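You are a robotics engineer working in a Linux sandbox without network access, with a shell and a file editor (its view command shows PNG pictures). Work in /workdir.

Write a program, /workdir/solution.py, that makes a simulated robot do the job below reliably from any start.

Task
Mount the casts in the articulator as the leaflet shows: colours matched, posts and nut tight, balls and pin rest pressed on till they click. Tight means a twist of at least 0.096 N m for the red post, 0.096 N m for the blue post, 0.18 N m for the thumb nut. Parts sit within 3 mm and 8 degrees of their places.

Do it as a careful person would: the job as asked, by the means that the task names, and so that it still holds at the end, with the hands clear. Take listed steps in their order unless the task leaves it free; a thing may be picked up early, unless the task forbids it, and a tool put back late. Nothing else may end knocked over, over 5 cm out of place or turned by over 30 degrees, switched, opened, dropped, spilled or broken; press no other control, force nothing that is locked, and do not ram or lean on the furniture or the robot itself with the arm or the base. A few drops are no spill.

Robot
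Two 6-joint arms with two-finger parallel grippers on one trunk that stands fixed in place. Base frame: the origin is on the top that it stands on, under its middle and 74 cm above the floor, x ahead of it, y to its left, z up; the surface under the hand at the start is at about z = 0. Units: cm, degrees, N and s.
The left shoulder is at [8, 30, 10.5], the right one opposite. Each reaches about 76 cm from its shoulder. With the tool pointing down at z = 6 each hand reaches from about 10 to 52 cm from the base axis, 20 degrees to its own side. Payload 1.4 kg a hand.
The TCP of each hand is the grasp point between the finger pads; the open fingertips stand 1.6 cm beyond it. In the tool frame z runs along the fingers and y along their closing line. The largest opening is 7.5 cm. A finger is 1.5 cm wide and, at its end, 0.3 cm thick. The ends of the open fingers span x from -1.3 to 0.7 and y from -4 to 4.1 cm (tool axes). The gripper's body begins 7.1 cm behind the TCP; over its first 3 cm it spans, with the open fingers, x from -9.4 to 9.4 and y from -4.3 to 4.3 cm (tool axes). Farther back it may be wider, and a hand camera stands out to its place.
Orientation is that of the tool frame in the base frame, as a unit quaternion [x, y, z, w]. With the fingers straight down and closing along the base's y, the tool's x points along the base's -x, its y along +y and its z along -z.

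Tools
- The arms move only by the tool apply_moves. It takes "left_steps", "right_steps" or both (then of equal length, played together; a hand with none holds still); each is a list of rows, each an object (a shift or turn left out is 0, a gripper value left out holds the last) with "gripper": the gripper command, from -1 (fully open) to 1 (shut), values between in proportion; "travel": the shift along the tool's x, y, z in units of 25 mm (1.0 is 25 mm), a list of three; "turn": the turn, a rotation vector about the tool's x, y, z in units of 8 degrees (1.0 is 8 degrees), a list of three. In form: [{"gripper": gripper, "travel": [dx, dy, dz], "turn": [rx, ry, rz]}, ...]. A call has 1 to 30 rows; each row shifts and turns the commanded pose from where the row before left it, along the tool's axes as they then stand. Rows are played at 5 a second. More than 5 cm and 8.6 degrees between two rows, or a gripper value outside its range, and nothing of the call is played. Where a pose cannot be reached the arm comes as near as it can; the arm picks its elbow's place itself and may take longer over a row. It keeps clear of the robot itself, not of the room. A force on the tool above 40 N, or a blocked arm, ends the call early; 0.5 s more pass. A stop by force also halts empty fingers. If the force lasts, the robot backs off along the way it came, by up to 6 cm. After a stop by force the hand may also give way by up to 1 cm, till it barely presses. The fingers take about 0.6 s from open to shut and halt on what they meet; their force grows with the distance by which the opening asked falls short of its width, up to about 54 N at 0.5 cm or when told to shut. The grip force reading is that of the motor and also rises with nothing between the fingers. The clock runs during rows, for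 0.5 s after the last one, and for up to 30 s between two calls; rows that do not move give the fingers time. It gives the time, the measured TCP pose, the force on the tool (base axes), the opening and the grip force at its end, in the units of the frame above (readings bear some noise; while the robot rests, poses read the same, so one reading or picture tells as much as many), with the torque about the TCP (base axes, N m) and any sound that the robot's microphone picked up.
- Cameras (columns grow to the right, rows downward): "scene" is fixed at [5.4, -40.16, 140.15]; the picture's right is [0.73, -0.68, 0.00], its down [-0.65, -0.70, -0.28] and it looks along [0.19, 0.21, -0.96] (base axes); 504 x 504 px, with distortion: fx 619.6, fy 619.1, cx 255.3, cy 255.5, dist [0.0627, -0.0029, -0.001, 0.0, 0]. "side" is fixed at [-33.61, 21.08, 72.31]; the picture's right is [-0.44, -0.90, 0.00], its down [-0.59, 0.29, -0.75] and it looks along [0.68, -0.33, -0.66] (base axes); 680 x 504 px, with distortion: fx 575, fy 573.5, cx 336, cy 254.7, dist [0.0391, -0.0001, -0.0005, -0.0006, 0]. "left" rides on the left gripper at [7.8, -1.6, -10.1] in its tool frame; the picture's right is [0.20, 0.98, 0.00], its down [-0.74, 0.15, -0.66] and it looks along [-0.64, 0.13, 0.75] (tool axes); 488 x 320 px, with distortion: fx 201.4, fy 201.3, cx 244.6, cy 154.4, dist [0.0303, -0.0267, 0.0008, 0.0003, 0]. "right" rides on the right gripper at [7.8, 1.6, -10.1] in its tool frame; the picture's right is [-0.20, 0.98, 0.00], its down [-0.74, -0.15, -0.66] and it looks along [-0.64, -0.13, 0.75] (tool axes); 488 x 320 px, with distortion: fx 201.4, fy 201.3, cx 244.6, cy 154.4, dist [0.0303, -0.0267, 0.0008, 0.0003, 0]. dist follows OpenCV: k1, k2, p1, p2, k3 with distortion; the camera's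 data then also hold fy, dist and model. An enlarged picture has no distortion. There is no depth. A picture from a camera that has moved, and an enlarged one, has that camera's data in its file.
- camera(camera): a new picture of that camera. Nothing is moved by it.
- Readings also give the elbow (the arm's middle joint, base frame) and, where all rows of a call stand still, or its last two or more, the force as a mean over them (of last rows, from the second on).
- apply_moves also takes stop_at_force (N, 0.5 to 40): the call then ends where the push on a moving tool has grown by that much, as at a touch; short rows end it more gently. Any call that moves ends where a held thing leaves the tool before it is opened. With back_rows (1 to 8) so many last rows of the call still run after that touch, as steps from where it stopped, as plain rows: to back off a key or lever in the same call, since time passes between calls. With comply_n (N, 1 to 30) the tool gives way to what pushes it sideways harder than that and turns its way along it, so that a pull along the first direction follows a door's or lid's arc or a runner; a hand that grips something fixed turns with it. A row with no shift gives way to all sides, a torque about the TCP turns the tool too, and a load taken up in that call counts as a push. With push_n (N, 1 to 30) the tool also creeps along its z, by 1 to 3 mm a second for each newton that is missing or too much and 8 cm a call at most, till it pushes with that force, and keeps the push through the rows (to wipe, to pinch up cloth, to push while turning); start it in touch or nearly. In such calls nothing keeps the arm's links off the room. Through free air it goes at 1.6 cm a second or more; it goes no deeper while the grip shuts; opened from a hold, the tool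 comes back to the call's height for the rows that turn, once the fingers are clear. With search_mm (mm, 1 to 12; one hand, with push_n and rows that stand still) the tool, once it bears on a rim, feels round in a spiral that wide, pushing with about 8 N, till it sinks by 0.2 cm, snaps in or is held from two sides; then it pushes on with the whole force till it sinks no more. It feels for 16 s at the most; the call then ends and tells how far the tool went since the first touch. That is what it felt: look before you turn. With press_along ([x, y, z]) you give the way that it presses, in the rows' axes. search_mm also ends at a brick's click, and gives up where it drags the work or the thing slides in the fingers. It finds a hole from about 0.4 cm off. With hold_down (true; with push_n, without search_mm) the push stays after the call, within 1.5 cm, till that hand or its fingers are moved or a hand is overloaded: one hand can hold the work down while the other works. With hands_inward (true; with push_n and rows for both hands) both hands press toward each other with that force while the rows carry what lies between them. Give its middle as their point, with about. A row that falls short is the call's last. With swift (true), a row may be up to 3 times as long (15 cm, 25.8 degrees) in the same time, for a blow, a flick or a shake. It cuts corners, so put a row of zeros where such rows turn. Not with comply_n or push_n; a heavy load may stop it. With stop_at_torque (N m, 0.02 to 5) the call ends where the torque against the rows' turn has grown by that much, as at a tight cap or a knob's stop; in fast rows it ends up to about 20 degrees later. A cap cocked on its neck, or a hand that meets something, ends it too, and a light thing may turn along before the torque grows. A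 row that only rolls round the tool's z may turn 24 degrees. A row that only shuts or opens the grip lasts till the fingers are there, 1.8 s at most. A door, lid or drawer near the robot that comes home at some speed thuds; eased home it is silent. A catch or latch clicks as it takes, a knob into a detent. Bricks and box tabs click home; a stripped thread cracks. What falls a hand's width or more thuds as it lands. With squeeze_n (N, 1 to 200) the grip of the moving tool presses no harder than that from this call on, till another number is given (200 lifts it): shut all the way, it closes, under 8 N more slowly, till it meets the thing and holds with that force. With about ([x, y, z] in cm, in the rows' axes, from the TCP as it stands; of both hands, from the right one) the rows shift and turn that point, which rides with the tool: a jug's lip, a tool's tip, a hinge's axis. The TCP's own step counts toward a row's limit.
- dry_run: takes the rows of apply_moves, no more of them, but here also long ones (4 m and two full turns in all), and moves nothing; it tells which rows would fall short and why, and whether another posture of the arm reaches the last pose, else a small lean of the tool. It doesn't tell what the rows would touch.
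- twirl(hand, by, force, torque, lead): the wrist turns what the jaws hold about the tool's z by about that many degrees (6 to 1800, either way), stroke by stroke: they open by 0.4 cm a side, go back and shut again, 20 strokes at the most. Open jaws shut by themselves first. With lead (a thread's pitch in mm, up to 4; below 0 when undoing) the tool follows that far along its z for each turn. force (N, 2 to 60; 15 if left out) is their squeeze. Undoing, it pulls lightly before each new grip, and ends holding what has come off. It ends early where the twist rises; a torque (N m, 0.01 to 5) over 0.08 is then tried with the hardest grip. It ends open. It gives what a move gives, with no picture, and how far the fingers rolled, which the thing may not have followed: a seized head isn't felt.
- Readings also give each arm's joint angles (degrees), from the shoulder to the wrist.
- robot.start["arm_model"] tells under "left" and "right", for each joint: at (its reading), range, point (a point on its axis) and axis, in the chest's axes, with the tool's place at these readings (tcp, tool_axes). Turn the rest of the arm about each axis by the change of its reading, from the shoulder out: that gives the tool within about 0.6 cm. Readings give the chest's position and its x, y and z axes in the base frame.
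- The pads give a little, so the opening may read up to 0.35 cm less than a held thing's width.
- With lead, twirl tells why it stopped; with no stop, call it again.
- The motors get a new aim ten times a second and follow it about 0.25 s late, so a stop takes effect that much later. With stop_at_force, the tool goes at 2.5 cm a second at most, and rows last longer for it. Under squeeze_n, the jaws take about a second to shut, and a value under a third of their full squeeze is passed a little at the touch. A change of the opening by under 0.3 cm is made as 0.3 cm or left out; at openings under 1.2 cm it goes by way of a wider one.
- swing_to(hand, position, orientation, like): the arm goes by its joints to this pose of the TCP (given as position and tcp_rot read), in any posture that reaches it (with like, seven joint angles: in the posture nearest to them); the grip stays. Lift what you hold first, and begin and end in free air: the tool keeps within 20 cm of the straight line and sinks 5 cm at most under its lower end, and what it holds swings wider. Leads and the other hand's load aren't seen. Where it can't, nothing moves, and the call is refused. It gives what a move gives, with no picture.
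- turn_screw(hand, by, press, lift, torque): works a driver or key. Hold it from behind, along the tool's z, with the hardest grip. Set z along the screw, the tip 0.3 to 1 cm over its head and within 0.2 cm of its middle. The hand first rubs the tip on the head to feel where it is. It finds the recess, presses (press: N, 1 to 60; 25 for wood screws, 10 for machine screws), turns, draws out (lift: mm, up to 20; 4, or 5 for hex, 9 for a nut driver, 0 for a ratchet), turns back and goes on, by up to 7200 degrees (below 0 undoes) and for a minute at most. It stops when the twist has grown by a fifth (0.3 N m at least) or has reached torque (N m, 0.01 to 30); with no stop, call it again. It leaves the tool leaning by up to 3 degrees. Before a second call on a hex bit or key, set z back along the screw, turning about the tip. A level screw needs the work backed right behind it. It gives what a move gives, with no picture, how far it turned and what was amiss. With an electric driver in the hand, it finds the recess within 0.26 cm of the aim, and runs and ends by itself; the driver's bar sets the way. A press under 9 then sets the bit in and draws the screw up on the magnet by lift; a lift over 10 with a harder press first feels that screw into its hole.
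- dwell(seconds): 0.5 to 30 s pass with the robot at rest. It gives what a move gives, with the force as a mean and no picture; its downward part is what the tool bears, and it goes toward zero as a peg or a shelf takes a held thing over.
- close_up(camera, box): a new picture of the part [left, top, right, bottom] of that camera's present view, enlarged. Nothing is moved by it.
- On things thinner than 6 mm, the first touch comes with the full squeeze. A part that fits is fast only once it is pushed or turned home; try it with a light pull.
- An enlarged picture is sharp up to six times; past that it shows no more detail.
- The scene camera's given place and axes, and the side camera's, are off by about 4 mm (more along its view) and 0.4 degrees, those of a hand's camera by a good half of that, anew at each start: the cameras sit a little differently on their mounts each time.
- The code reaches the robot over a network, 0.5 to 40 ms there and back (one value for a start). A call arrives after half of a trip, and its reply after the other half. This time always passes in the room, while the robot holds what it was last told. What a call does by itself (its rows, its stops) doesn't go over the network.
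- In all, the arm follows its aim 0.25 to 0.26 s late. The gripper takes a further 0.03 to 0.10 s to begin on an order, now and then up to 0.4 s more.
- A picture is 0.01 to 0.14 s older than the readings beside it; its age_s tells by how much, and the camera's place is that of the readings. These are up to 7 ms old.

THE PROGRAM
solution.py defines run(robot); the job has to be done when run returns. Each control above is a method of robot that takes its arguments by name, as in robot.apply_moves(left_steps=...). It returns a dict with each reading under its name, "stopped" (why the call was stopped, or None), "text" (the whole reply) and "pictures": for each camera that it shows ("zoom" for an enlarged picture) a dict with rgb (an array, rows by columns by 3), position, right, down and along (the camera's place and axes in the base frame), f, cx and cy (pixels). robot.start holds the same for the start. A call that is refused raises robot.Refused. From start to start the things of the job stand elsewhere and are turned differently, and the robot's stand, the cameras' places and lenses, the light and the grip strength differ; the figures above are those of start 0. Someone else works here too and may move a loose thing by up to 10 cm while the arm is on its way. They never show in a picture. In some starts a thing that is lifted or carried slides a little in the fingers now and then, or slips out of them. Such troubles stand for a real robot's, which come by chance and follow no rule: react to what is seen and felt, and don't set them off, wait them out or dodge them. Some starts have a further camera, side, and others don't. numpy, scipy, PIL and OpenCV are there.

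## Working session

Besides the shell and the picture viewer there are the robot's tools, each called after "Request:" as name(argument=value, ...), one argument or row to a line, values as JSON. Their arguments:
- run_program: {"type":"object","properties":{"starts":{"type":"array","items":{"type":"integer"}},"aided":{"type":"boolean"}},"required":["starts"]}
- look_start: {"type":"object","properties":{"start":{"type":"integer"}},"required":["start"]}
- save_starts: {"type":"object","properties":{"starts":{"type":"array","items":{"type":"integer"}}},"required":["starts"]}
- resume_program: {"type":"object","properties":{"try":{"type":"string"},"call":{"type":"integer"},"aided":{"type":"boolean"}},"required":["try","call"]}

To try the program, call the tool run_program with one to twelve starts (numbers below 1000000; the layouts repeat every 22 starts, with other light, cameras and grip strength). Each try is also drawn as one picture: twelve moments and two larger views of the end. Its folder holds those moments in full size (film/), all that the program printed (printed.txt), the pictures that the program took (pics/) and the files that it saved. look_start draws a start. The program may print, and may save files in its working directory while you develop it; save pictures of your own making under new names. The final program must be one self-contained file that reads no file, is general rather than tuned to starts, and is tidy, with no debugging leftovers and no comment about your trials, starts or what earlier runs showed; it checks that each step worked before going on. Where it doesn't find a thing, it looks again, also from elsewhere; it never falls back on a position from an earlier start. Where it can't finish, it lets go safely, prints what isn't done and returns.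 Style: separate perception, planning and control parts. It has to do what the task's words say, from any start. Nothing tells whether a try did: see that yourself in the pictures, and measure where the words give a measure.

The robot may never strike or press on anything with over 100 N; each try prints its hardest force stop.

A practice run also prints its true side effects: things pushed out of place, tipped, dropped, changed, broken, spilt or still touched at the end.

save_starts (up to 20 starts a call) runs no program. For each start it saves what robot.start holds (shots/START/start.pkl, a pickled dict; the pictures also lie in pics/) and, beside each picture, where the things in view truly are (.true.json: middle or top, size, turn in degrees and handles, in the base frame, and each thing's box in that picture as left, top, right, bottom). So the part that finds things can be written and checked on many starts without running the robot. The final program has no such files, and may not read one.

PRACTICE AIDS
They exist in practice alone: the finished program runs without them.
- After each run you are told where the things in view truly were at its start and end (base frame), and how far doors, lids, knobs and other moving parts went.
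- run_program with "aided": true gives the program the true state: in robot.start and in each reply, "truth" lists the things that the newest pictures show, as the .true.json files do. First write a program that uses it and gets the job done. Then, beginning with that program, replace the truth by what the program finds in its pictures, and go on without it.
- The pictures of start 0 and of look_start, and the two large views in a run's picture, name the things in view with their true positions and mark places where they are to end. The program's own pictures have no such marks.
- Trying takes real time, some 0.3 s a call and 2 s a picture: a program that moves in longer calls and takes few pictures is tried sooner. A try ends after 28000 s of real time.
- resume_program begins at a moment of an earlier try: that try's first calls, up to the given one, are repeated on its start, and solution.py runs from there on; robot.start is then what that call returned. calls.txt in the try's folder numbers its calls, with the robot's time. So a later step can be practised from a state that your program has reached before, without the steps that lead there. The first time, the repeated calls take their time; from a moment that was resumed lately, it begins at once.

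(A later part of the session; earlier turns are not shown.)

```bash
cd /workdir && cat src/g_arm.py src/i_job.py src/f_steps.py
```

```text
# ======================================================================================
# Control: moving one arm
# ======================================================================================

FRICTION = np.array([0.15, 0.33, 0.33, 0.33, 0.22, 0.18]) * DEG
STIFFNESS = np.array([80, 80, 80, 10, 10, 10]) * 100.0


class Trouble(Exception):
    """A step that did not work out."""


class Halted(Trouble):
    """The robot kept an arm from coming nearer to its own body."""


class Touched(Trouble):
    """An arm met something on its way."""


class Unseen(Trouble):
    """A thing is not where it was believed to be."""

    def __init__(self, name):
        super().__init__(f"the {name} is not where it was")
        self.name = name


def rows_between(A, B, shift=4.8, turn=8.4 * DEG):
    """Rows of apply_moves that take the commanded pose from A to B."""
    distance, angle = gap(A, B)
    way = between(A, B, np.linspace(0, 1, int(max(distance / shift, angle / turn)) + 2))
    return [{"travel": (s[:3] / 2.5).tolist(), "turn": (s[3:] / (8 * DEG)).tolist()}
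            for s in step_of(inverse(way[:-1]) @ way[1:])]


class Arm:
    """Moves one hand to true poses, in spite of the errors of its readings and of friction."""

    def __init__(self, robot, side, belief, eyes, guard):
        self.robot, self.side, self.belief, self.eyes, self.guard = robot, side, belief, eyes, guard
        self.hand = belief.hands[side]
        self.chain, self.reading = self.hand.chain, robot.start
        self.aim, self.droop = reading_pose(robot.start, side), np.zeros(6)
        self.aim_known = self.leaning = self.clicked = False

    @property
    def pose(self):
        return self.hand.pose

    @property
    def opening(self):
        return self.reading[f"{self.side}_grip_width"]

    @property
    def force(self):
        return np.array(self.reading.get(f"{self.side}_mean force", self.reading[f"{self.side}_contact_force"]))

    @property
    def twist(self):
        """The torque about the upright that works against a clockwise turn, with the joints' friction in it."""
        return self.reading[f"{self.side}_wrist_torque"][2]

    def call(self, control, **arguments):
        try:
            self.reading = getattr(self.robot, control)(**arguments)
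        except self.robot.Refused as refusal:
            self.lose_aim()
            raise Trouble(f"the robot refused a move: {refusal}") from refusal
        for side in SIDES:
            self.belief.follow(side, self.reading)
            self.eyes.openings[side] = self.reading[f"{side}_grip_width"]
        self.clicked |= bool(re.search("snap|click", self.reading.get("heard") or ""))
        if self.reading["stopped"] or "out of reach" in self.reading["text"]:
            self.lose_aim()
        if "left the tool" in (self.reading["stopped"] or ""):
            raise Trouble(f"a part slipped out of the {self.side} hand")
        leant, self.leaning = self.leaning, " leant on " in self.reading["text"]
        if self.leaning and not leant:
            raise Touched(f"the {self.side} arm touched something")
        short = re.search(r"short by ([\d.]+) cm and ([\d.]+) deg", self.reading["text"])
        if short and "would meet" in self.reading["text"]:
            self.guard.note_halt(self.hand.joints, self.opening)
            raise Halted(f"the {self.side} arm came too near to the robot")
        if short and (float(short[1]) > 1 or float(short[2]) > 4):
            raise Trouble(f"the {self.side} arm fell {short[0]}rees")
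        return self.reading

    def lose_aim(self):
        """After a stop or a control that moves by itself, the commanded pose is only roughly known."""
        self.aim, self.aim_known = self.chain.forward(self.hand.joints + self.droop), False

    def regain_aim(self):
        if not self.aim_known:
            self.aim = self.chain.forward(self.chain.within(self.hand.joints + self.droop))
            with contextlib.suppress(Trouble):
                self.call("swing_to", hand=self.side, position=self.aim[:3, 3].tolist(),
                          orientation=Rotation.from_matrix(self.aim[:3, :3]).as_quat().tolist(),
                          like=self.reading[f"{self.side}_joint angles"])
                self.aim_known = not self.reading["stopped"]

    def command(self, postures, gripper=None):
        """Command these postures one after the other."""
        aims = [self.aim, *self.chain.forward(self.chain.within(np.array(postures)))]
        rows = [(row, b) for a, b in zip(aims, aims[1:]) for row in rows_between(a, b)]
        for first in range(0, len(rows), 30):
            steps = [row if gripper is None else dict(row, gripper=gripper) for row, _ in rows[first:first + 30]]
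            self.aim = aims[-1]
            if self.call("apply_moves", **{f"{self.side}_steps": steps})["stopped"]:
                raise Touched(f"the {self.side} arm was {self.reading['stopped']}")

    def _postures(self, way):
        """The postures for true poses that lead on from here in small steps."""
        postures, slack = self.hand.joints_for(way)
        if slack.min() < -5 * DEG or np.abs(np.diff(postures, axis=0, prepend=[self.hand.joints])).max() > 25 * DEG:
            raise Trouble(f"the {self.side} arm does not reach there")
        return postures

    def _lead(self, goal):
        """The readings at which the joints are truly at goal, and how far the command must lead them."""
        way = goal - self.hand.joints - self.hand.play
        goal = goal - np.clip(self.hand.play - 5 * way, -self.hand.PLAY, self.hand.PLAY)
        return goal, self.droop + np.clip(2.3 * (goal - self.hand.joints), -FRICTION, FRICTION)

    def travel(self, route, opening=None):
        """Follow a route of postures through free air."""
        self.regain_aim()
        way = np.vstack([route[:1]] + [joint_way(a, b, 0.5)[1:] for a, b in zip(route, route[1:])])
        poses = self.chain.forward(way)
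        steps = step_of(inverse(poses[:-1]) @ poses[1:])
        effort = np.r_[0, np.cumsum(np.maximum(norm(steps[:, :3]) / 4.2, norm(steps[:, 3:]) / (7.6 * DEG)) + 1e-6)]
        paces = np.convolve(np.ones(int(effort[-1]) + 1), (0.3, 0.4, 0.3))
        marks = np.cumsum(paces) * effort[-1] / paces.sum()
        postures = np.array([np.interp(marks, effort, column) for column in way.T]).T
        lead = self.droop + np.clip(np.diff(postures, axis=0, prepend=way[:1]), -FRICTION, FRICTION)
        try:
            self.command(postures + lead, None if opening is None else gripper_value(opening))
        except Touched:
            self.back_out(way)
            raise

    def back_out(self, way):
        """Go back a little along a way on which the arm has met something, and shun that posture from now on."""
        met = self.hand.joints
        here = norm((way - met) * JOINT_WEIGHTS).argmin()
        self.command(way[max(here - 15, 0):here + 1:3][::-1] + self.droop)
        if norm((self.hand.joints - met) * JOINT_WEIGHTS) > 4:
            self.guard.touches.append(met)

    def glide(self, T, pace=1.0, learn=True):
        """Move straight to the true pose T, by pace cm a row at most."""
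        distance, angle = gap(self.pose, T)
        count = int(max(distance / pace, angle / (4 * DEG))) + 1
        way = self._postures(between(self.pose, T, np.arange(1, count + 1) / count))
        goal, lead = self._lead(way[-1])
        self.command(way + (goal - way[-1]) + lead)
        if learn:
            self.droop += 0.45 * np.clip(goal - self.hand.joints, -0.6 * DEG, 0.6 * DEG)
            self.droop = self.droop.clip(-1.5 * DEG, 1.5 * DEG)

    def relax(self):
        """Stop pushing."""
        self.glide(self.pose, learn=False)

    def _give(self, joints, at, force):
        """How far the command must lie beyond postures for a point of the tool to push down with a force."""
        return -force * self.chain.rates(joints + self.hand.joint_errors(joints), at)[..., 2, :] / STIFFNESS

    def trace(self, way, push=0.0):
        """Follow true poses that lie a row apart, pushing down with a force."""
        postures = self._postures(way)
        lead = self.droop + np.clip(2 * np.diff(postures, axis=0), -FRICTION, FRICTION)
        self.command(postures[1:] + lead + self._give(postures[1:], (0, 0, 0), push))

    def bear_down(self, T, at, force):
        """Aim at the true pose T, and so far beyond it that a point of the tool pushes down with that force."""
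        joints = self.hand.joints_for(T)[0]
        self.command([joints + self.droop + self._give(joints, at, force)] * 2)

    def settle(self, T, at=(0, 0, 0), within=(0.06, 0.15), tries=5, pace=1.0):
        """Glide till a point of the tool is where T puts it, within a level and an upright tolerance."""
        droop = self.droop.copy()
        for attempt in range(tries):
            miss = point(T, at) - point(self.pose, at)
            if norm(miss[:2]) < within[0] and abs(miss[2]) < within[1] and gap(self.pose, T)[1] < 0.8 * DEG:
                return
            if attempt > 1 and norm(miss) > 0.7:
                self.droop = droop
                self.guard.touches.append(self.hand.joints)
                raise Touched(f"something holds the {self.side} hand back")
            self.glide(T, pace)

    def fingers(self, opening, **options):
        return self.call("apply_moves", **{f"{self.side}_steps": [{"gripper": gripper_value(opening)}]}, **options)


def gripper_value(opening):
    return float(np.clip(1 - 2 * opening / FULL_OPENING, -1, 1))


# ======================================================================================
# The job
# ======================================================================================

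ATTEMPTS = 10


class Job:
    """Goes through the leaflet's steps, and gets over what goes wrong in each."""

    def __init__(self, robot):
        self.bench = Bench(robot)
        self.belief, self.placed, self.done = self.bench.belief, set(), []

    def survey(self):
        bench = self.bench
        lost = bench.finder.search("scene", [name for name in SHAPES if name not in IN_BOARD])
        for arm in bench.arms.values():
            bench.park(arm, PARKINGS[0])
        bench.find(lost)

    def get_ready(self):
        """Measure the errors of both arms, and slide the base a little if a stud is too near an arm's foot."""
        bench = self.bench
        for side in sorted(set(SIDES) - bench.calibrated, reverse=True):
            bench.use(side)
        leg = None if self.placed or bench.base_slid or self.belief.root(STEPS[0].name) else bench.planner.room_for_posts()
        if leg:
            bench.slide_base(leg)

    def keep_track(self):
        """Find again whatever has been moved or lost."""
        loose = self.bench.finder.loose()
        known = self.belief.known(loose)
        lost = self.bench.finder.gone(known) + [n for n in loose if n not in known and n not in SCENERY]
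        if lost:
            self.bench.find(lost)

    def attempt(self, step):
        bench = self.bench
        self.keep_track()
        self.get_ready()
        if step.name not in self.placed:
            if self.belief.root(step.name) is None:
                bench.fetch(step)
            bench.place(step)
            self.placed.add(step.name)
        if step.turns:
            (Screwing if step.onto[0] == "base" else StackScrewing)(bench, step).run()
        if step.pressed:
            bench.click_on(step)

    def recover(self, step, trouble):
        """Get the hand clear, find out where the part is, and put it down if it needs a new grip."""
        bench, name = self.bench, step.name
        arm = bench.arms[bench.planner.working or "left"]
        arm.call("dwell", seconds=0.5)
        held = self.belief.root(name) == arm.side
        aside, height, _ = bench.astray(step)
        if held and arm.opening > bench.leg.grip.width - 0.7:
            bench.rise(arm, max(step.entry + 1 - height, 1) if aside < 1.5 else 1)
            if not (isinstance(trouble, Unseen) and bench.leg.last):
                self.put_away(name)
        else:
            arm.fingers(min(max(arm.opening, 1) + 1.3, FULL_OPENING))
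            bench.rise(arm, 3)
            if held:
                self.find_dropped(step, arm, aside < 0.6)
        if isinstance(trouble, Unseen):
            self.relocate(trouble.name)

    def put_away(self, name, fall=0.0):
        bench = self.bench
        legs = bench.planner.put_away(bench.leg.side, name, bench.leg.grip, fall)
        if legs:
            bench.leave(name, legs[0])

    def find_dropped(self, step, arm, over_seat):
        """A part that slipped out right over its seat may have gone on by itself."""
        bench, name = self.bench, step.name
        if over_seat:
            self.belief.put(name, "base", pose(np.add(step.seat, step.rest * Z)), spread((0.2, 0.2, 0.3), 3))
            bench.check_seated(arm, step)
            self.placed.add(name)
        else:
            bench.finder.lose(name)

    def relocate(self, name):
        """Search for a thing; one that stood in the board may have been moved with that."""
        self.placed.discard(name)
        if self.belief.frames[name].parent == "board":
            self.bench.find(["board"])
            if self.bench.eyes.look("scene", [name])[name].match > 0.35:
                return
        self.bench.find([name])

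    def do(self, step):
        trouble = None
        for attempt in range(ATTEMPTS):
            self.bench.planner.restless = 0.7 * max(attempt - 1, 0)
            try:
                if trouble:
                    self.recover(step, trouble)
                self.attempt(step)
                self.done.append(step.name)
                return
            except Trouble as new:
                trouble = new
        self.give_up(step)
        raise trouble

    def give_up(self, step):
        """Leave the part on the table if it is still in the hand."""
        with contextlib.suppress(Trouble):
            self.recover(step, Trouble())
        for fall in (0.0, 0.6, 1.2):
            with contextlib.suppress(Trouble):
                if self.belief.root(step.name):
                    self.put_away(step.name, fall)

    def withdraw(self):
        for arm in self.bench.arms.values():
            with contextlib.suppress(Trouble):
                self.bench.park(arm, PARKINGS[0])


def run(robot):
    job = Job(robot)
    try:
        job.survey()
        for step in STEPS:
            job.do(step)
    except Trouble as trouble:
        print(f"Stopped: {trouble}. Not done: {', '.join(step.name for step in STEPS if step.name not in job.done)}.")
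    job.withdraw()
# ======================================================================================
# Planning: the leaflet's steps
# ======================================================================================


@dataclass
class Step:
    """How one part goes on. Its seat is given in the base's frame, and the heights count from there.

    The part first meets what it goes onto at the height entry, and sinks to the height rest;
    it counts as on where it stops no more than leeway above that. A tight one takes a push (N).
    One that is screwed goes on by so many turns, till it bears the twist (N m).
    """
    name: str
    seat: tuple
    onto: tuple
    entry: float
    rest: float = 0.0
    leeway: float = 0.35
    push: int = 0
    lift: float = 1.5
    squeeze: float = 20.0
    pressed: bool = False
    turns: int = 0
    twist: float = 0.0


STEPS = [
    Step("blue post", (5.5, 5.8, 1.5), ("base",), 1.2, 0.42, lift=2.0, squeeze=25, turns=4, twist=0.096),
    Step("red post", (-5.5, 5.8, 1.5), ("base",), 1.2, 0.42, lift=2.0, squeeze=25, turns=4, twist=0.096),
    Step("beam", (0, 5.8, 8.3), ("base", "red post", "blue post"), 2.0, squeeze=30),
    Step("blue ball", (5.5, 5.8, 9.3), ("blue post", "beam"), 1.0, 0.2, 0.4, push=9, squeeze=35, pressed=True),
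    Step("red ball", (-5.5, 5.8, 9.3), ("red post", "beam"), 1.0, 0.2, 0.4, push=9, squeeze=35, pressed=True),
    Step("green plate", (0, 0, 1.5), ("base",), 0.6),
    Step("pin rest", (0, -6.8, 1.5), ("base",), 0.7, 0.2, pressed=True),
    Step("lower cast", (0, 0, 2.5), ("green plate",), 0.6),
    Step("wax bite", (0, 0.55, 5.8), ("lower cast",), 0.5, leeway=0.45, squeeze=4),
    Step("upper cast", (0, 0, 6.4), ("wax bite", "lower cast"), 0.7),
    Step("orange plate", (0, 0, 10.15), ("upper cast",), 0.6),
    Step("upper arm", (0, 0, 10.85), ("orange plate", "red ball", "blue ball"), 2.1, squeeze=40),
    Step("incisal pin", (0, -6.8, 2.7), ("upper arm",), 9.6, lift=3.5, squeeze=30),
    Step("thumb nut", (0, 0, 12.05), ("orange plate", "upper arm"), 1.15, 0.57, turns=6, twist=0.18),
]
SEATS = {"base": np.eye(4)} | {step.name: pose(step.seat) for step in STEPS}
```

```bash
cd /workdir && sed -n 1,330p src/h_skills.py
```

```text
# ======================================================================================
# Control: taking, placing, screwing and pressing
# ======================================================================================

PITCH, HARDEST = 0.1, 200
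WRIST_FRICTION = 0.08
STACK = "lower cast", "wax bite", "upper cast", "orange plate"
LOOKOUTS = 16
TIP = (0, 0, 1.55)
PECKS = 10


class Hunt:
    """Where a part goes on, counted from where it seems to; each miss makes a spot less likely."""
    SPOTS = level(grid_of([(-0.45, -0.45), (0.46, 0.46)], 0.03), 0)

    def __init__(self):
        self.odds = self.near(np.zeros(3), 0.16)

    def near(self, spots, width=0.09):
        return np.exp(-(norm(self.SPOTS - spots) / width) ** 2 / 2)

    def best(self):
        return self.SPOTS[(self.near(self.SPOTS[:, None]) @ self.odds).argmax()]

    def missed(self, *spots):
        for spot in spots:
            self.odds *= 1 - 0.7 * self.near(spot)


class Bench:
    """The robot at its table, with the skills that the job is made of."""

    def __init__(self, robot):
        self.belief = Belief()
        for side in SIDES:
            chain = Chain(robot.start["arm_model"][side], np.array(robot.start["chest position"]))
            self.belief.add_hand(side, chain, robot.start)
        self.eyes = Eyes(robot, self.belief)
        self.finder = Finder(self.belief, self.eyes)
        self.planner = Planner(self.belief, self.finder)
        self.arms = {side: Arm(robot, side, self.belief, self.eyes, self.planner.guards[side]) for side in SIDES}
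        self.calibrated, self.turned, self.leg, self.base_slid = set(), {}, None, False

    def go(self, arm, joints, opening=None):
        if joints is None:
            raise Trouble(f"the {arm.side} arm does not reach there")
        for name in self.planner.held(arm.side):
            self.belief.sag(name, 0.07)
        arm.travel(self.planner.route(arm.side, joints, max(arm.opening, opening or 0)), opening)
        for name in self.planner.held(arm.side):
            self.belief.sag(name, 0.07)
            self.loosen_in_hand(name, (0.02, 0.005, 0.02), (0.1, 0.5, 0.1))

    def go_over(self, arm, T, height, opening=None):
        """Go to well over a pose, and at least to a little over this height above it."""
        self.go(arm, self.planner.over(arm.side, T, height + np.array([2.5, 1.5, 0.8]), opening or arm.opening), opening)

    def park(self, arm, posture):
        if norm(arm.hand.joints - posture) > 5 * DEG:
            self.go(arm, posture)

    def use(self, side):
        """Get one arm ready for work: the other one out of its way, and its own errors measured."""
        arm = self.arms[side]
        other = SIDES[side == "left"]
        self.park(self.arms[other], self.planner.parked(other))
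        self.planner.working = side
        if side not in self.calibrated and self.belief.known(["base"]):
            self.calibrate(arm)
        return arm

    def calibrate(self, arm):
        for roll in (0, 60, -60):
            joints = self.planner.viewpoint(arm.side, point(self.belief.pose("base"), SHAPES["base"].centre), roll)
            if joints is not None:
                self.go(arm, joints, FULL_OPENING)
                self.eyes.see_fingers(arm.side)
                if not self.eyes.look(arm.side, ["base"])["base"].good and not roll:
                    raise Unseen("base")
        self.calibrated.add(arm.side)

    def lookouts(self):
        """Move the arms from one posture to the next; yields the camera that each one gives a new view."""
        yield "scene"
        if self.planner.working:
            yield self.planner.working
        for swings in ((0, 0), (-30, -30), (45, -30), (-30, 45)):
            for swing, side in sorted(zip(swings, SIDES)):
                posture = PARKINGS[0] + np.eye(6)[0] * swing * DEG
                with contextlib.suppress(Trouble):
                    self.park(self.arms[side], posture if self.planner.keeps_in(side, posture) else PARKINGS[0])
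            yield "scene"

    def look_down_on(self, spot, distance):
        """Bring the camera of the hand that gets there best over a spot, or near it; returns that camera."""
        inward = unit(level(TABLE_MIDDLE, 0).mean(0) - spot) * (1, 1, 0)
        sides = sorted(SIDES, key=lambda side: abs(norm(self.arms[side].chain.foot - spot) - 30))
        for aim, side in itertools.product(spot + np.outer((0, 0.5, 1), distance * inward), sides):
            if self.planner.viewpoint(side, aim, 0, distance) is not None:
                self.go(self.use(side), self.planner.viewpoint(side, aim, 0, distance), FULL_OPENING)
                return side
        raise Trouble("no hand gets a view there")

    def find(self, names):
        """Search for things till all are found; no hand goes looking for low scenery."""
        for name in names:
            self.finder.lose(name)
        for camera in self.lookouts():
            names = self.finder.search(camera, names)
            if not names:
                return
        for _ in range(LOOKOUTS):
            if set(names) - set(SCENERY[1:]):
                with contextlib.suppress(Trouble):
                    names = self.finder.search(self.look_down_on(self.finder.next_spot(), 18), names)
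        if set(names) - set(SCENERY):
            raise Trouble(f"not found: {', '.join(names)}")

    def loosen_in_hand(self, name, shift, turn):
        """Allow for a slide of a held part, given along the tool's axes."""
        back = adjoint(inverse(self.belief.frames[name].pose))
        self.belief.loosen(name, back @ spread(shift, turn) @ back.T)

    def sight(self, camera, name):
        """Look at a part that is to be taken; where it does not plainly match, search around there for it."""
        fit, T = self.eyes.look(camera, [name])[name], self.belief.pose(name)
        if fit.match < SURE_MATCH and self.belief.frames[name].parent is None:
            if name not in self.finder.search(camera, [name], T[:2, 3] + np.array([(-10, -10), (10, 10)])):
                gaps = [gap(self.belief.pose(name), T @ turn) for turn in alike(name, T)]
                if min(distance + 5 * angle for distance, angle in gaps) > 2:
                    raise Trouble(f"the {name} lies otherwise than was thought")
                return
            self.rest_on_table(name, T, T)
            fit = self.eyes.look(camera, [name])[name]
        if not fit.good:
            raise Unseen(name)

    def reach_for(self, arm, name, grip, lift):
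        """Bring the open fingers around a part, looking at it on the way."""
        def aim(height=0.0):
            return shifted(grip.on(self.belief.pose(name)), height * Z)

        over = self.corners(name)[:, 2].max() - carry(aim(), PAD)[:, 2].min()
        above = self.planner.eased(arm.side, aim(over + 2.5))
        aside = None if above is None else self.planner.aside(arm.side, above, grip.opening)
        if aside is not None:
            self.go(arm, aside, grip.opening)
            self.eyes.look(arm.side, [name])
        self.go_over(arm, aim(), over, grip.opening)
        self.sight(arm.side, name)
        arm.glide(aim(max(min(lift, over + 0.4), 0.6)), 1.5)
        self.eyes.look(arm.side, [name])
        if "ball" in name and lies(self.belief.pose(name)):
            self.finder.check_dip(arm.side, name)
        arm.settle(aim(), within=(0.12, 0.1))
        self.eyes.look(arm.side, [name])
        arm.settle(aim(), within=(0.15, 0.12))

    def take(self, arm, step, grip):
        name = step.name
        lift = step.entry + 0.7 if self.belief.frames[name].parent == "base" else step.lift
        self.reach_for(arm, name, grip, lift)
        swing = gap(grip.on(self.belief.pose(name)), self.belief.pose(name) @ grip.pose)[1] / DEG
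        arm.fingers(0, squeeze_n=step.squeeze)
        if swing > 5:
            arm.call("dwell", seconds=0.5)
        if abs(arm.opening - grip.width) > 0.65:
            raise Trouble(f"the fingers missed the {name}")
        self.belief.hang(name, arm.side)
        self.loosen_in_hand(name, (0.04, 0.15, 0.03), (1.5, 0.7, 3.0))
        if swing > 5:
            self.belief.put(name, arm.side, inverse(grip.pose), spread(0.1, swing / 3))
        arm.glide(shifted(arm.pose, lift * Z))
        self.belief.sag(name, 0.07)
        self.eyes.look(arm.side, [name])
        if arm.opening < grip.width - 0.7:
            raise Trouble(f"the {name} slid out of the fingers")

    def tool_for(self, name, T):
        """Where the hand has to be for the part that it holds to be at T."""
        return T @ inverse(self.belief.frames[name].pose)

    def watch(self, arm, name, onto, wide=False):
        """Look at a held part and at what it goes onto."""
        foot = self.belief.pose(name)[:3, 3]
        around = foot + level(circle(10.0 if wide else 3.0), -min(foot[2], 5.0 if wide else 1.5))
        return self.eyes.look(arm.side, [name, *onto], np.vstack([self.corners(name), around]))

    def watch_base(self, arm, step):
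        """Take a wide look at a held part over its seat, and make sure that the articulator is still there."""
        fits = self.watch(arm, step.name, step.onto, wide=True)
        in_view = [fits[name] for name in self.finder.family("base") if name in fits and fits[name].length > 5]
        if in_view and not any(fit.good for fit in in_view):
            raise Unseen("base")

    def corners(self, name):
        return carry(self.belief.pose(name), SHAPES[name].corners)

    def hold_at(self, arm, name, T, within=0.06, tries=3):
        arm.settle(self.tool_for(name, T), self.belief.frames[name].pose[:3, 3], (within, 0.15), tries)

    def line_up(self, arm, name, onto, goal, height):
        """Hold a part that high over its goal, till the cameras agree."""
        for attempt in range(4):
            self.hold_at(arm, name, shifted(goal(), height * Z))
            self.watch(arm, name, onto)
            if attempt == 0:
                self.eyes.look("scene", [name, *onto], np.vstack([self.corners(name), self.corners("base")]))
            miss = step_of(inverse(goal()) @ self.belief.pose(name))
            if norm(miss[:2]) < 0.08 and norm(miss[3:]) < 1.2 * DEG:
                return

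    def height(self, name, goal):
        return self.belief.pose(name)[2, 3] - goal()[2, 3]

    def sink(self, arm, step, goal, aside):
        """Lower a part under a light push till it stops."""
        name, stalls = step.name, 0
        height = self.height(name, goal)
        while height > step.rest + 0.1:
            inside = height < step.entry - 0.3
            here = (self.belief.pose(name)[:3, 3] - goal()[:3, 3]) * (1, 1, 0)
            stride = (0.5 if stalls else 1.5) if inside else max(height - step.entry, 0) + 0.5
            target = (here / 2 if inside else aside) + max(height - stride, step.rest - 0.3) * Z
            arm.glide(self.tool_for(name, shifted(goal(), target)), 0.3, learn=False)
            self.loosen_in_hand(name, 0.02, 0.5)
            self.watch(arm, name, step.onto)
            before, height = height, self.height(name, goal)
            stalls = stalls + 1 if height > before - 0.1 else 0
            held_up = height > target[2] + 0.3 and abs(height - step.entry) < 0.2
            if held_up or stalls > (2 if inside and height > step.rest + step.leeway else 0):
                break

    def push_on(self, arm, step, goal, aside):
        """Push a part that has stopped, a little harder each time, till it is well on; returns whether it is on."""
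        name = step.name
        stall = height = self.height(name, goal)
        T, foot = self.tool_for(name, shifted(goal(), aside + (stall - 0.1) * Z)), self.belief.frames[name].pose[:3, 3]
        for force in range(3, step.push + 1, 3):
            if height > step.rest + 0.25:
                arm.bear_down(T, foot, force)
                self.loosen_in_hand(name, 0.02, 0.5)
                self.watch(arm, name, step.onto)
                height = self.height(name, goal)
        if height != stall:
            arm.relax()
        return height < max(step.rest + step.leeway, min(stall, step.entry + 0.2) - 0.35)

    def lower(self, arm, step, goal):
        """Line a held part up over its goal and lower it; where it lands on a rim, try around that spot."""
        name = step.name
        self.go_over(arm, self.tool_for(name, goal()), step.entry)
        self.watch_base(arm, step)
        arm.glide(self.tool_for(name, shifted(goal(), (step.entry + 0.7) * Z)))
        self.watch_base(arm, step)
        hunt = Hunt()
        for _ in range(PECKS):
            aside = hunt.best()
            self.line_up(arm, name, step.onto, lambda: shifted(goal(), aside), step.entry + 0.3)
            self.sink(arm, step, goal, aside)
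            if self.push_on(arm, step, goal, aside):
                return
            hunt.missed(aside, (self.belief.pose(name)[:3, 3] - goal()[:3, 3]) * (1, 1, 0))
            arm.glide(shifted(arm.pose, (step.entry + 0.4 - self.height(name, goal)) * Z), learn=False)
        raise Trouble(f"the {name} does not go on")

    def set_down(self, arm, name, T):
        """Stand or lay a held part on the table."""
        self.go_over(arm, self.tool_for(name, T), 0)
        self.watch(arm, name, ())
        self.hold_at(arm, name, shifted(T, 0.8 * Z), 0.2, 2)
        for depth in (0.1, 0.45, 0.8, 1.15):
            before = arm.pose[2, 3]
            arm.glide(self.tool_for(name, shifted(T, -depth * Z)), 0.3, learn=False)
            if depth > 0.1 and arm.pose[2, 3] > before - 0.18:
                break
        landed = shifted(self.belief.pose(name), -self.height(name, lambda: T) * Z)
        upward = np.r_[landed[2, :3], 0, 0, 0]
        self.belief.absorb([(name, None, landed, np.outer(upward, upward) / 0.1 ** 2, np.zeros(6))])

    def let_go(self, arm, name, grip, parent, T):
        """Open the fingers, so that the part comes to rest at the height and the lean of the pose T."""
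        belief = self.belief
        arm.fingers(grip.opening)
        belief.hang(name, parent)
        fall = max(belief.pose(name)[2, 3] - T[2, 3], 0)
        belief.frames[name].pose = shifted(belief.frames[name].pose, -fall * Z)
        belief.loosen(name, spread((0.1, 0.1, 0.06 + fall / 2), (1.5, 1.5, 2.0 * (name not in ROUND_PARTS))))
        self.rise_off(arm, name)

    def rise_off(self, arm, name):
        self.rise(arm, self.corners(name)[:, 2].max() - carry(arm.pose, PAD)[:, 2].min() + 1.0)

    def rise(self, arm, height):
        joints = self.planner.eased(arm.side, shifted(arm.pose, height * Z))
        with contextlib.suppress(Halted):
            arm.glide(shifted(arm.pose, height * Z) if joints is None else arm.hand.true_pose(joints))

    def seat(self, step):
        """Where a part belongs: on what it goes onto, as that truly stands."""
        base, under = self.belief.pose("base"), step.onto[0]
        foot = np.add(step.seat, step.entry * Z)
        astray = point(self.belief.pose(under) @ inverse(SEATS[under]), foot) - point(base, foot)
        if under in ROUND_PARTS:
            astray = point(self.belief.pose(under), (0, 0, foot[2] - SEATS[under][2, 3])) - point(base, foot)
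        return shifted(base @ SEATS[step.name], astray * (1, 1, 0))

    def rest_on_table(self, name, T, like):
        """Believe a part to be about at T, with the height and the lean of the pose like."""
        T = pose((*T[:2, 3], like[2, 3]), rot(yaw_of(T @ inverse(like)) * Z) @ like[:3, :3])
        self.belief.put(name, None, T, spread(0.01, 0.1))
        self.belief.stir(name, 0.3, 3)

    def leave(self, name, leg):
        """Put a held part down on the table."""
        arm = self.use(leg.side)
        self.set_down(arm, name, leg.goal)
        self.let_go(arm, name, leg.grip, None, leg.goal)
        self.rest_on_table(name, self.belief.pose(name), leg.goal)
        self.eyes.look(arm.side, [name])

    def slide_base(self, leg):
        arm = self.use(leg.side)
        self.reach_for(arm, "base", leg.grip, 1.5)
        arm.fingers(0, squeeze_n=40)
        self.belief.hang("base", arm.side)
        self.base_slid = True
        try:
            arm.settle(self.tool_for("base", shifted(leg.goal, 0.1 * Z)), within=(0.4, 0.4), tries=2, pace=0.5)
```

```bash
cd /workdir && sed -n 330,560p src/h_skills.py
```

```text
            arm.settle(self.tool_for("base", shifted(leg.goal, 0.1 * Z)), within=(0.4, 0.4), tries=2, pace=0.5)
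        finally:
            self.let_go(arm, "base", leg.grip, None, leg.goal)
            self.rest_on_table("base", self.belief.pose("base"), leg.goal)
            self.eyes.look(arm.side, ["base"])

    def inspect(self, name):
        """Take a near look at a loose part."""
        self.sight(self.look_down_on(point(self.belief.pose(name), SHAPES[name].centre), 10), name)

    def fetch(self, step):
        """Get a part into a grip in which it can go to its seat."""
        for _ in range(4):
            leg = self.planner.next_leg(step, self.seat(step))
            if leg is None:
                self.inspect(step.name)
                raise Trouble(f"no hand can bring the {step.name} to its place")
            self.leg = leg
            self.take(self.use(leg.side), step, leg.grip)
            if leg.last:
                return
            self.leave(step.name, leg)
        raise Trouble(f"no good grip on the {step.name}")

    def place(self, step):
        """Put the held part on its seat, and make sure that it is there."""
        name, arm = step.name, self.use(self.leg.side)
        for one in self.arms.values():
            one.clicked = False
        turn = flat_pose(0, 0, yaw_of(inverse(self.seat(step)) @ self.leg.goal))
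        if name not in ROUND_PARTS:
            turn = min(alike(name, np.eye(4)), key=lambda one: gap(one, turn)[1])
        self.lower(arm, step, lambda: self.seat(step) @ turn)
        self.let_go(arm, name, self.leg.grip, "base", shifted(self.seat(step), step.rest * Z))
        self.check_seated(arm, step)

    def astray(self, step):
        """How far a part is off its seat: sideways, in height and by its turn."""
        T = inverse(self.seat(step)) @ self.belief.pose(step.name)
        turns = [flat_pose(0, 0, yaw_of(T))] if step.name in ROUND_PARTS else alike(step.name, T)
        return norm(T[:2, 3]), T[2, 3], min(gap(T, turn)[1] for turn in turns)

    def views_of(self, arm, name):
        """Yields cameras that see a thing, the hand's from one side after the other."""
        yield arm.side
        yield "scene"
        for roll in (0, 60, -60):
            joints = self.planner.viewpoint(arm.side, point(self.belief.pose(name), SHAPES[name].centre), roll)
            if joints is not None:
                self.go(arm, joints)
                yield arm.side

    def check_seated(self, arm, step):
        name, match = step.name, 0
        for camera in self.views_of(arm, name):
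            fit = self.eyes.look(camera, [name, *step.onto], self.corners(name))[name]
            match = max(match, fit.match * (fit.length > 1))
            if fit.good:
                break
        if match < 0.33:
            raise Unseen(name)
        aside, height, turn = self.astray(step)
        if aside > 0.4 or height > step.rest + 0.4 or turn > 8 * DEG:
            raise Trouble(f"the {name} does not sit right")
        self.bed_in(step, step.rest)

    def bed_in(self, step, height):
        """Take in that a part stands upright over its seat, at this height."""
        T = shifted(self.seat(step), height * Z)
        T = T @ flat_pose(0, 0, yaw_of(inverse(T) @ self.belief.pose(step.name)))
        self.belief.insist(step.name, "base", inverse(self.belief.pose("base")) @ T, 0.08, (0.7, 0.7, 90))

    def click_on(self, step):
        if not any(arm.clicked for arm in self.arms.values()):
            self.press(step)
        self.belief.loosen(step.name, spread((0, 0, 0.3), 0))
        self.bed_in(step, 0)

    def press(self, step):
        """Press a part down with the fingertips, harder and harder till it clicks."""
        name = step.name
        way = self.planner.somehow(lambda: self.planner.approach(name, PRESSES[name]))
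        if way is None:
            raise Trouble(f"no hand can press the {name}")
        side, grip = way
        arm = self.use(side)

        def aim(height):
            return shifted(self.belief.pose(name) @ grip.pose, height * Z)

        self.go_over(arm, aim(0), 0, grip.opening)
        self.eyes.look(side, [name, *step.onto], self.corners(name))
        for height in (0.5, 0.3):
            arm.settle(aim(height), TIP, (0.1, 0.15), 3)
            self.eyes.look(side, [name, *step.onto], self.corners(name))
        with contextlib.suppress(Trouble):
            for force in range(0, 37, 4):
                arm.bear_down(aim(-0.2), TIP, force)
                if arm.clicked:
                    break
        arm.regain_aim()
        self.rise(arm, 2.5)
        if not arm.clicked:
            raise Trouble(f"the {name} did not click")


class Screwing:
    """One hand at work on a part that sits on its thread. Angles count clockwise."""

    def __init__(self, bench, step):
        self.bench, self.belief, self.step, self.name = bench, bench.belief, step, step.name
        way = bench.planner.somehow(lambda: bench.planner.sweep(self.name, self.thread(), SCREW_GRIPS[self.name]))
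        if way is None:
            raise Trouble(f"no hand can turn the {self.name}")
        side, self.grip, self.reach = way
        self.arm, self.friction = bench.use(side), WRIST_FRICTION
        bench.turned.setdefault(self.name, 0.0)

    @property
    def to_go(self):
        return self.step.turns * TURN - self.bench.turned[self.name]

    def thread(self):
        """The pose of the part, with the base's axes."""
        return pose(self.belief.pose(self.name)[:3, 3], self.belief.pose("base")[:3, :3])

    def come(self):
        grip = replace(self.grip, pose=inverse(self.belief.pose(self.name)) @ self.thread() @ self.grip.pose)
        self.bench.reach_for(self.arm, self.name, grip, 0.6)

    def clamp(self, squeeze):
        self.arm.fingers(0, squeeze_n=squeeze)
        if abs(self.arm.opening - self.grip.width) > 0.6:
            raise Unseen(self.name)

    def turn(self, start, end, sunk=-0.02, push=0.0):
        if start != end:
            angles = np.linspace(start, end, int(abs(end - start) / (8 * DEG)) + 2)
            spiral = pose(np.outer(angles * PITCH / TURN + sunk, -Z), rot(np.outer(angles, -Z)))
            self.arm.trace(self.thread() @ spiral @ self.grip.pose, push)

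    def stroke(self, start, end, squeeze=HARDEST, push=0.0):
        """Grip at one angle, turn to another, let go and return; gives the twist met."""
        bench, arm, step = self.bench, self.arm, self.step
        self.turn(0, start)
        self.clamp(squeeze)
        self.turn(start, end, 0.08 * (end > start), push)
        twist = arm.twist
        bench.turned[self.name] += end - start
        if push > 0:
            arm.relax()
        arm.fingers(self.grip.opening)
        self.turn(end, 0)
        self.belief.loosen(self.name, spread((0.02, 0.02, 0.08), (0.2, 0.2, 0)))
        self.belief.stir("base", 0.05, 0.5)
        bench.watch(arm, self.name, step.onto)
        bench.bed_in(step, step.rest * max(self.to_go / (step.turns * TURN), 0))
        arm.settle(self.thread() @ self.grip.pose, within=(0.15, 0.15), tries=2)
        return twist

    def run_down(self):
        """Turn the part to just short of its seat, and learn what twist the wrist reads by its own friction."""
        angle = self.to_go - 0.25 * TURN
        count = int(np.ceil(angle / self.reach))
        self.friction = np.median([self.stroke(0, angle / count, 20) for _ in range(count)] or [self.friction])

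    def tighten(self, push=0.0):
        """Turn with the hardest grip till the twist has risen enough twice."""
        tight = 0
        while tight < 2 and self.to_go > -3 * TURN:
            twist = self.stroke(0, min(self.reach, max(self.to_go + 45 * DEG, 50 * DEG)), push=push)
            tight += twist - self.friction > self.step.twist
        self.bench.turned[self.name] = self.step.turns * TURN
        if not tight:
            raise Trouble(f"the {self.name} does not get tight")

    def run(self):
        self.come()
        self.run_down()
        self.tighten()
        self.bench.rise_off(self.arm, self.name)


class StackScrewing(Screwing):
    """Screws the nut on, which drags the loose stack of casts round with it and shifts it in its play."""

    def stack_yaw(self):
        for name in STACK:
            self.belief.stir(name, 0.1, 7)
        for camera in (self.arm.side, "scene"):
            self.bench.eyes.look(camera, ["upper cast", "upper arm", self.name], self.bench.corners("upper cast"))
        return yaw_of(self.belief.relative("upper cast", "base")[0])

    def tighten(self, push=14.0):
        """Turning the nut back drags the stack back, and a push holds it there while the nut is turned home."""
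        yaw = self.stack_yaw()
        for _ in range(3):
            for _ in range(5):
                if yaw > 0:
                    break
                self.stroke(min(45 * DEG - 6 * yaw, self.reach), 0, push=-2.0)
                yaw = self.stack_yaw()
            super().tighten(push if yaw < 5.5 * DEG else push / 3)
            yaw = self.stack_yaw()
            if abs(yaw) < 4.5 * DEG:
                return
            self.stroke(min(90 * DEG, self.reach), 0)
            yaw = self.stack_yaw()
        super().tighten(push)

    def off_centre(self):
        names = ["upper arm", "beam", "base", self.name]
        for name in (*STACK, "upper arm", self.name):
            self.belief.stir(name, 0.15, 1)
        for camera in self.bench.views_of(self.arm, self.name):
            self.bench.eyes.look(camera, names)
        return (self.belief.pose("upper arm") - self.belief.pose("base") @ SEATS["upper arm"])[:3, 3] * (1, 1, 0)

    def run(self):
        super().run()
        for _ in range(3):
            off = self.off_centre()
            if norm(off) < 0.12:
                return
            self.come()
            self.clamp(20)
            self.arm.settle(shifted(self.arm.pose, -off), within=(0.05, 0.2), tries=3)
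            self.arm.fingers(self.grip.opening)
            self.bench.rise_off(self.arm, self.name)
```

```bash
cd /workdir && cat dev/lg.sh; V=1 W=200 dev/lg.sh 047_start187 "^.15[0-9] " "^.18[5-9] " | head -70
```

```text
#!/bin/bash
# lg.sh run [from pattern] [to pattern]: short log ; V=1 for glides, V=2 also looks
f=$(ls -d /workdir/runs/$1*|head -1)/log.txt
case ${V:-0} in 0) x="     look \|CHECKP\|glide:\|bear \|fingers \||take\||lower\|surprise\|trace";; 1) x="     look \|CHECKP";; *) x=CHECKP;; esac
sed -n "/${2:-.}/,/${3:-NOTHING}/p" $f | grep -v "$x" | cut -c1-${W:-150}
[152 244s]   truth red post [45.2, 43.5, 5.2] yaw -144.0 tilt 0 [0.8, 9.6] belief [45.13 43.57  5.2 ] yaw -143.7 tilt 0.2
[153 246s]    fingers 1.71 23.0 {'squeeze_n': 25}
[155 247s]    in hand [-0.06  0.02 -0.04 -0.16 -0.32  0.07]
[155 247s] |||lower left red post .
[157 250s]      surprise red post as left sees it 165
[161 255s] |||||TROUBLE in line_up : something holds the left hand back @ ['line_up', 'hold_at', 'settle']
[161 255s] |recover red post something holds the left hand back
[162 256s]    astray 0.61 2.78 1.8
[163 257s] |||set_down left red post .
[168 263s]    glide: miss [-0.56 -0.4   1.49] F [ 1.  -0.8 13.7] (0.0, 18)
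[169 265s]    glide: miss [-0.59 -0.4   1.84] F [-0.4 -1.5 14.9] (0.0, 18)
[169 265s]   truth red post [25.7, 2.8, 4.5] yaw 133.0 tilt 18 [0.0, 8.9] belief [25.46  2.67  4.72] yaw 134.8 tilt 1.9
[170 266s]    fingers 3.11 0.0 {}
[172 267s]   truth red post [23.6, 0.8, 0.9] yaw 128.0 tilt 90 [-0.1, 1.9] belief [25.57  3.18  4.4 ] yaw 135.0 tilt 0.0
[173 267s]    plan leg(left grip(tilt 0) [28.23 10.44  1.49] c2.1 last) -14.999999999999998
[173 267s] ||take left red post grip(tilt 0)
[178 274s]       at truth red post shows 1.00 score 0.95 top [ 0.92 23.62  1.24  3.81]
[178 274s]       at truth red post shows 1.00 score 0.68 top [ 0.67 22.44 -0.35  0.79]
[179 274s]    search left 1 lost []
[179 274s] |||||TROUBLE in sight : the red post lies otherwise than was thought @ ['sight']
[179 274s] |recover red post the red post lies otherwise than was thought
[180 276s]    astray 6.94 -0.60 90.0
[181 278s]    fingers 4.42 0.0 {}
[183 279s]    plan leg(left grip(tilt 60) [28.21 10.49  1.5 ] c5.5 last) -14.999999999999998
[183 279s] ||take left red post grip(tilt 60)
```

```bash
cd /workdir && V=2 W=220 dev/lg.sh 047_start187 "^.153 " "^.172 " | head -70; grep -n "" runs/047_start187/calls.txt | sed -n 155,175p | cut -c1-200
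```

```text
[153 246s]    fingers 1.71 23.0 {'squeeze_n': 25}
[155 247s]     look l red post m0.76 l23 d0.06
[155 247s]    in hand [-0.06  0.02 -0.04 -0.16 -0.32  0.07]
[155 247s] |||lower left red post .
[157 250s]      surprise red post as left sees it 165
[157 250s]     look l base m0.70 l141 d0.05 | red post m0.49 l30 d1.12
[159 252s]     look l base m0.71 l131 d0.07 | red post m0.35 l28 d0.07
[161 255s] |||||TROUBLE in line_up : something holds the left hand back @ ['line_up', 'hold_at', 'settle']
[161 255s] |recover red post something holds the left hand back
[162 256s]    astray 0.61 2.78 1.8
[163 257s] |||set_down left red post .
[165 259s]     look l red post m0.27 l25 d0.21 | base m0.69 l5 d0.08
[168 263s]    glide: miss [-0.56 -0.4   1.49] F [ 1.  -0.8 13.7] (0.0, 18)
[169 265s]    glide: miss [-0.59 -0.4   1.84] F [-0.4 -1.5 14.9] (0.0, 18)
[169 265s]   truth red post [25.7, 2.8, 4.5] yaw 133.0 tilt 18 [0.0, 8.9] belief [25.46  2.67  4.72] yaw 134.8 tilt 1.9
[170 266s]    fingers 3.11 0.0 {}
[172 267s]     look l red post m0.13 l28 d0.65 | base m0.85 l22 d0.11
155:155 246.8 s close_up
156:156 249.9 s apply_moves
157:157 249.9 s close_up
158:158 252.1 s apply_moves
159:159 252.2 s close_up
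160:160 254.3 s apply_moves
161:161 255.2 s apply_moves
162:162 256.2 s dwell
163:163 257.2 s apply_moves
164:164 258.9 s apply_moves
165:165 258.9 s close_up
166:166 260.4 s apply_moves
167:167 261.2 s apply_moves
168:168 262.9 s apply_moves
169:169 264.9 s apply_moves
170:170 265.6 s apply_moves
171:171 267.2 s apply_moves
172:172 267.2 s close_up
173:173 267.7 s close_up
174:174 271.1 s apply_moves
175:175 271.1 s close_up
```

```bash
cd /workdir && V=2 W=220 dev/lg.sh 047_start189 "^.170 " "^.200 " | head -70
```

```text
[170 263s]    fingers 1.71 23.4 {'squeeze_n': 25}
[172 264s]     look l red post m0.37 l28 d0.80
[172 264s]    in hand [-0.08 -0.08 -0.11 -0.03 -0.29  0.13]
[172 264s] |||lower left red post .
[174 270s]      surprise red post as left sees it 196
[174 270s]     look l base m0.73 l109 d0.02 | red post m0.57 l31 d1.64
[176 272s]      surprise red post as left sees it 145
[176 272s]     look l base m0.74 l96 d0.13 | red post m0.45 l30 d1.34
[178 274s] |||||TROUBLE in line_up : something holds the left hand back @ ['line_up', 'hold_at', 'settle']
[178 274s] |recover red post something holds the left hand back
[179 275s]    astray 0.10 2.38 0.9
[180 276s] |||set_down left red post .
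[182 278s]     look l red post m0.39 l24 d0.20 | base m0.83 l82 d0.12
[185 283s]    glide: miss [0.84 0.13 1.76] F [-1.6  0.3 14.6] (0.0, 5)
[186 285s]    glide: miss [0.89 0.28 1.92] F [-0.6  0.8 15.8] (0.0, 7)
[187 287s]    glide: miss [0.9  0.41 2.08] F [-1.   0.3 15.6] (0.0, 8)
[188 290s]    glide: miss [1.   0.55 2.36] F [-1.7  0.4 17.8] (-0.1, 9)
[188 290s]   truth red post [36.2, 26.7, 4.5] yaw 117.0 tilt 9 [-0.1, 9.0] belief [36.   27.59  4.68] yaw 120.3 tilt 3.9
[189 291s]    fingers 3.12 0.2 {}
[191 292s]     look l red post m0.17 l25 d1.53 | base m0.85 l52 d0.09
[191 292s]   truth red post [32.3, 23.7, 0.9] yaw 124.0 tilt 90 [-0.1, 1.9] belief [34.5  27.16  4.4 ] yaw 120.4 tilt 0.0
[192 292s]    plan leg(left grip(tilt 0) [44.54 23.43  1.5 ] c2.3 last) -14.999999999999998
[192 292s] ||take left red post grip(tilt 0)
[194 295s]     look l red post m0.15 l20 d0.48 | base m0.81 l45 d0.11
[196 298s]     look l red post m0.11 l24 d0.30 | base m0.84 l45 d0.04
[197 298s]       at truth red post shows 0.98 score 0.92 top [ 0.85 31.94 24.59  3.81]
[197 298s]       at truth red post shows 0.66 score 0.68 top [ 0.66 30.97 24.43  4.32]
[198 298s]    search left 1 lost []
[198 298s] |||||TROUBLE in sight : the red post lies otherwise than was thought @ ['sight']
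[198 298s] |recover red post the red post lies otherwise than was thought
[199 300s]    astray 9.35 -0.60 90.0
[200 301s]    fingers 4.41 0.0 {}
```

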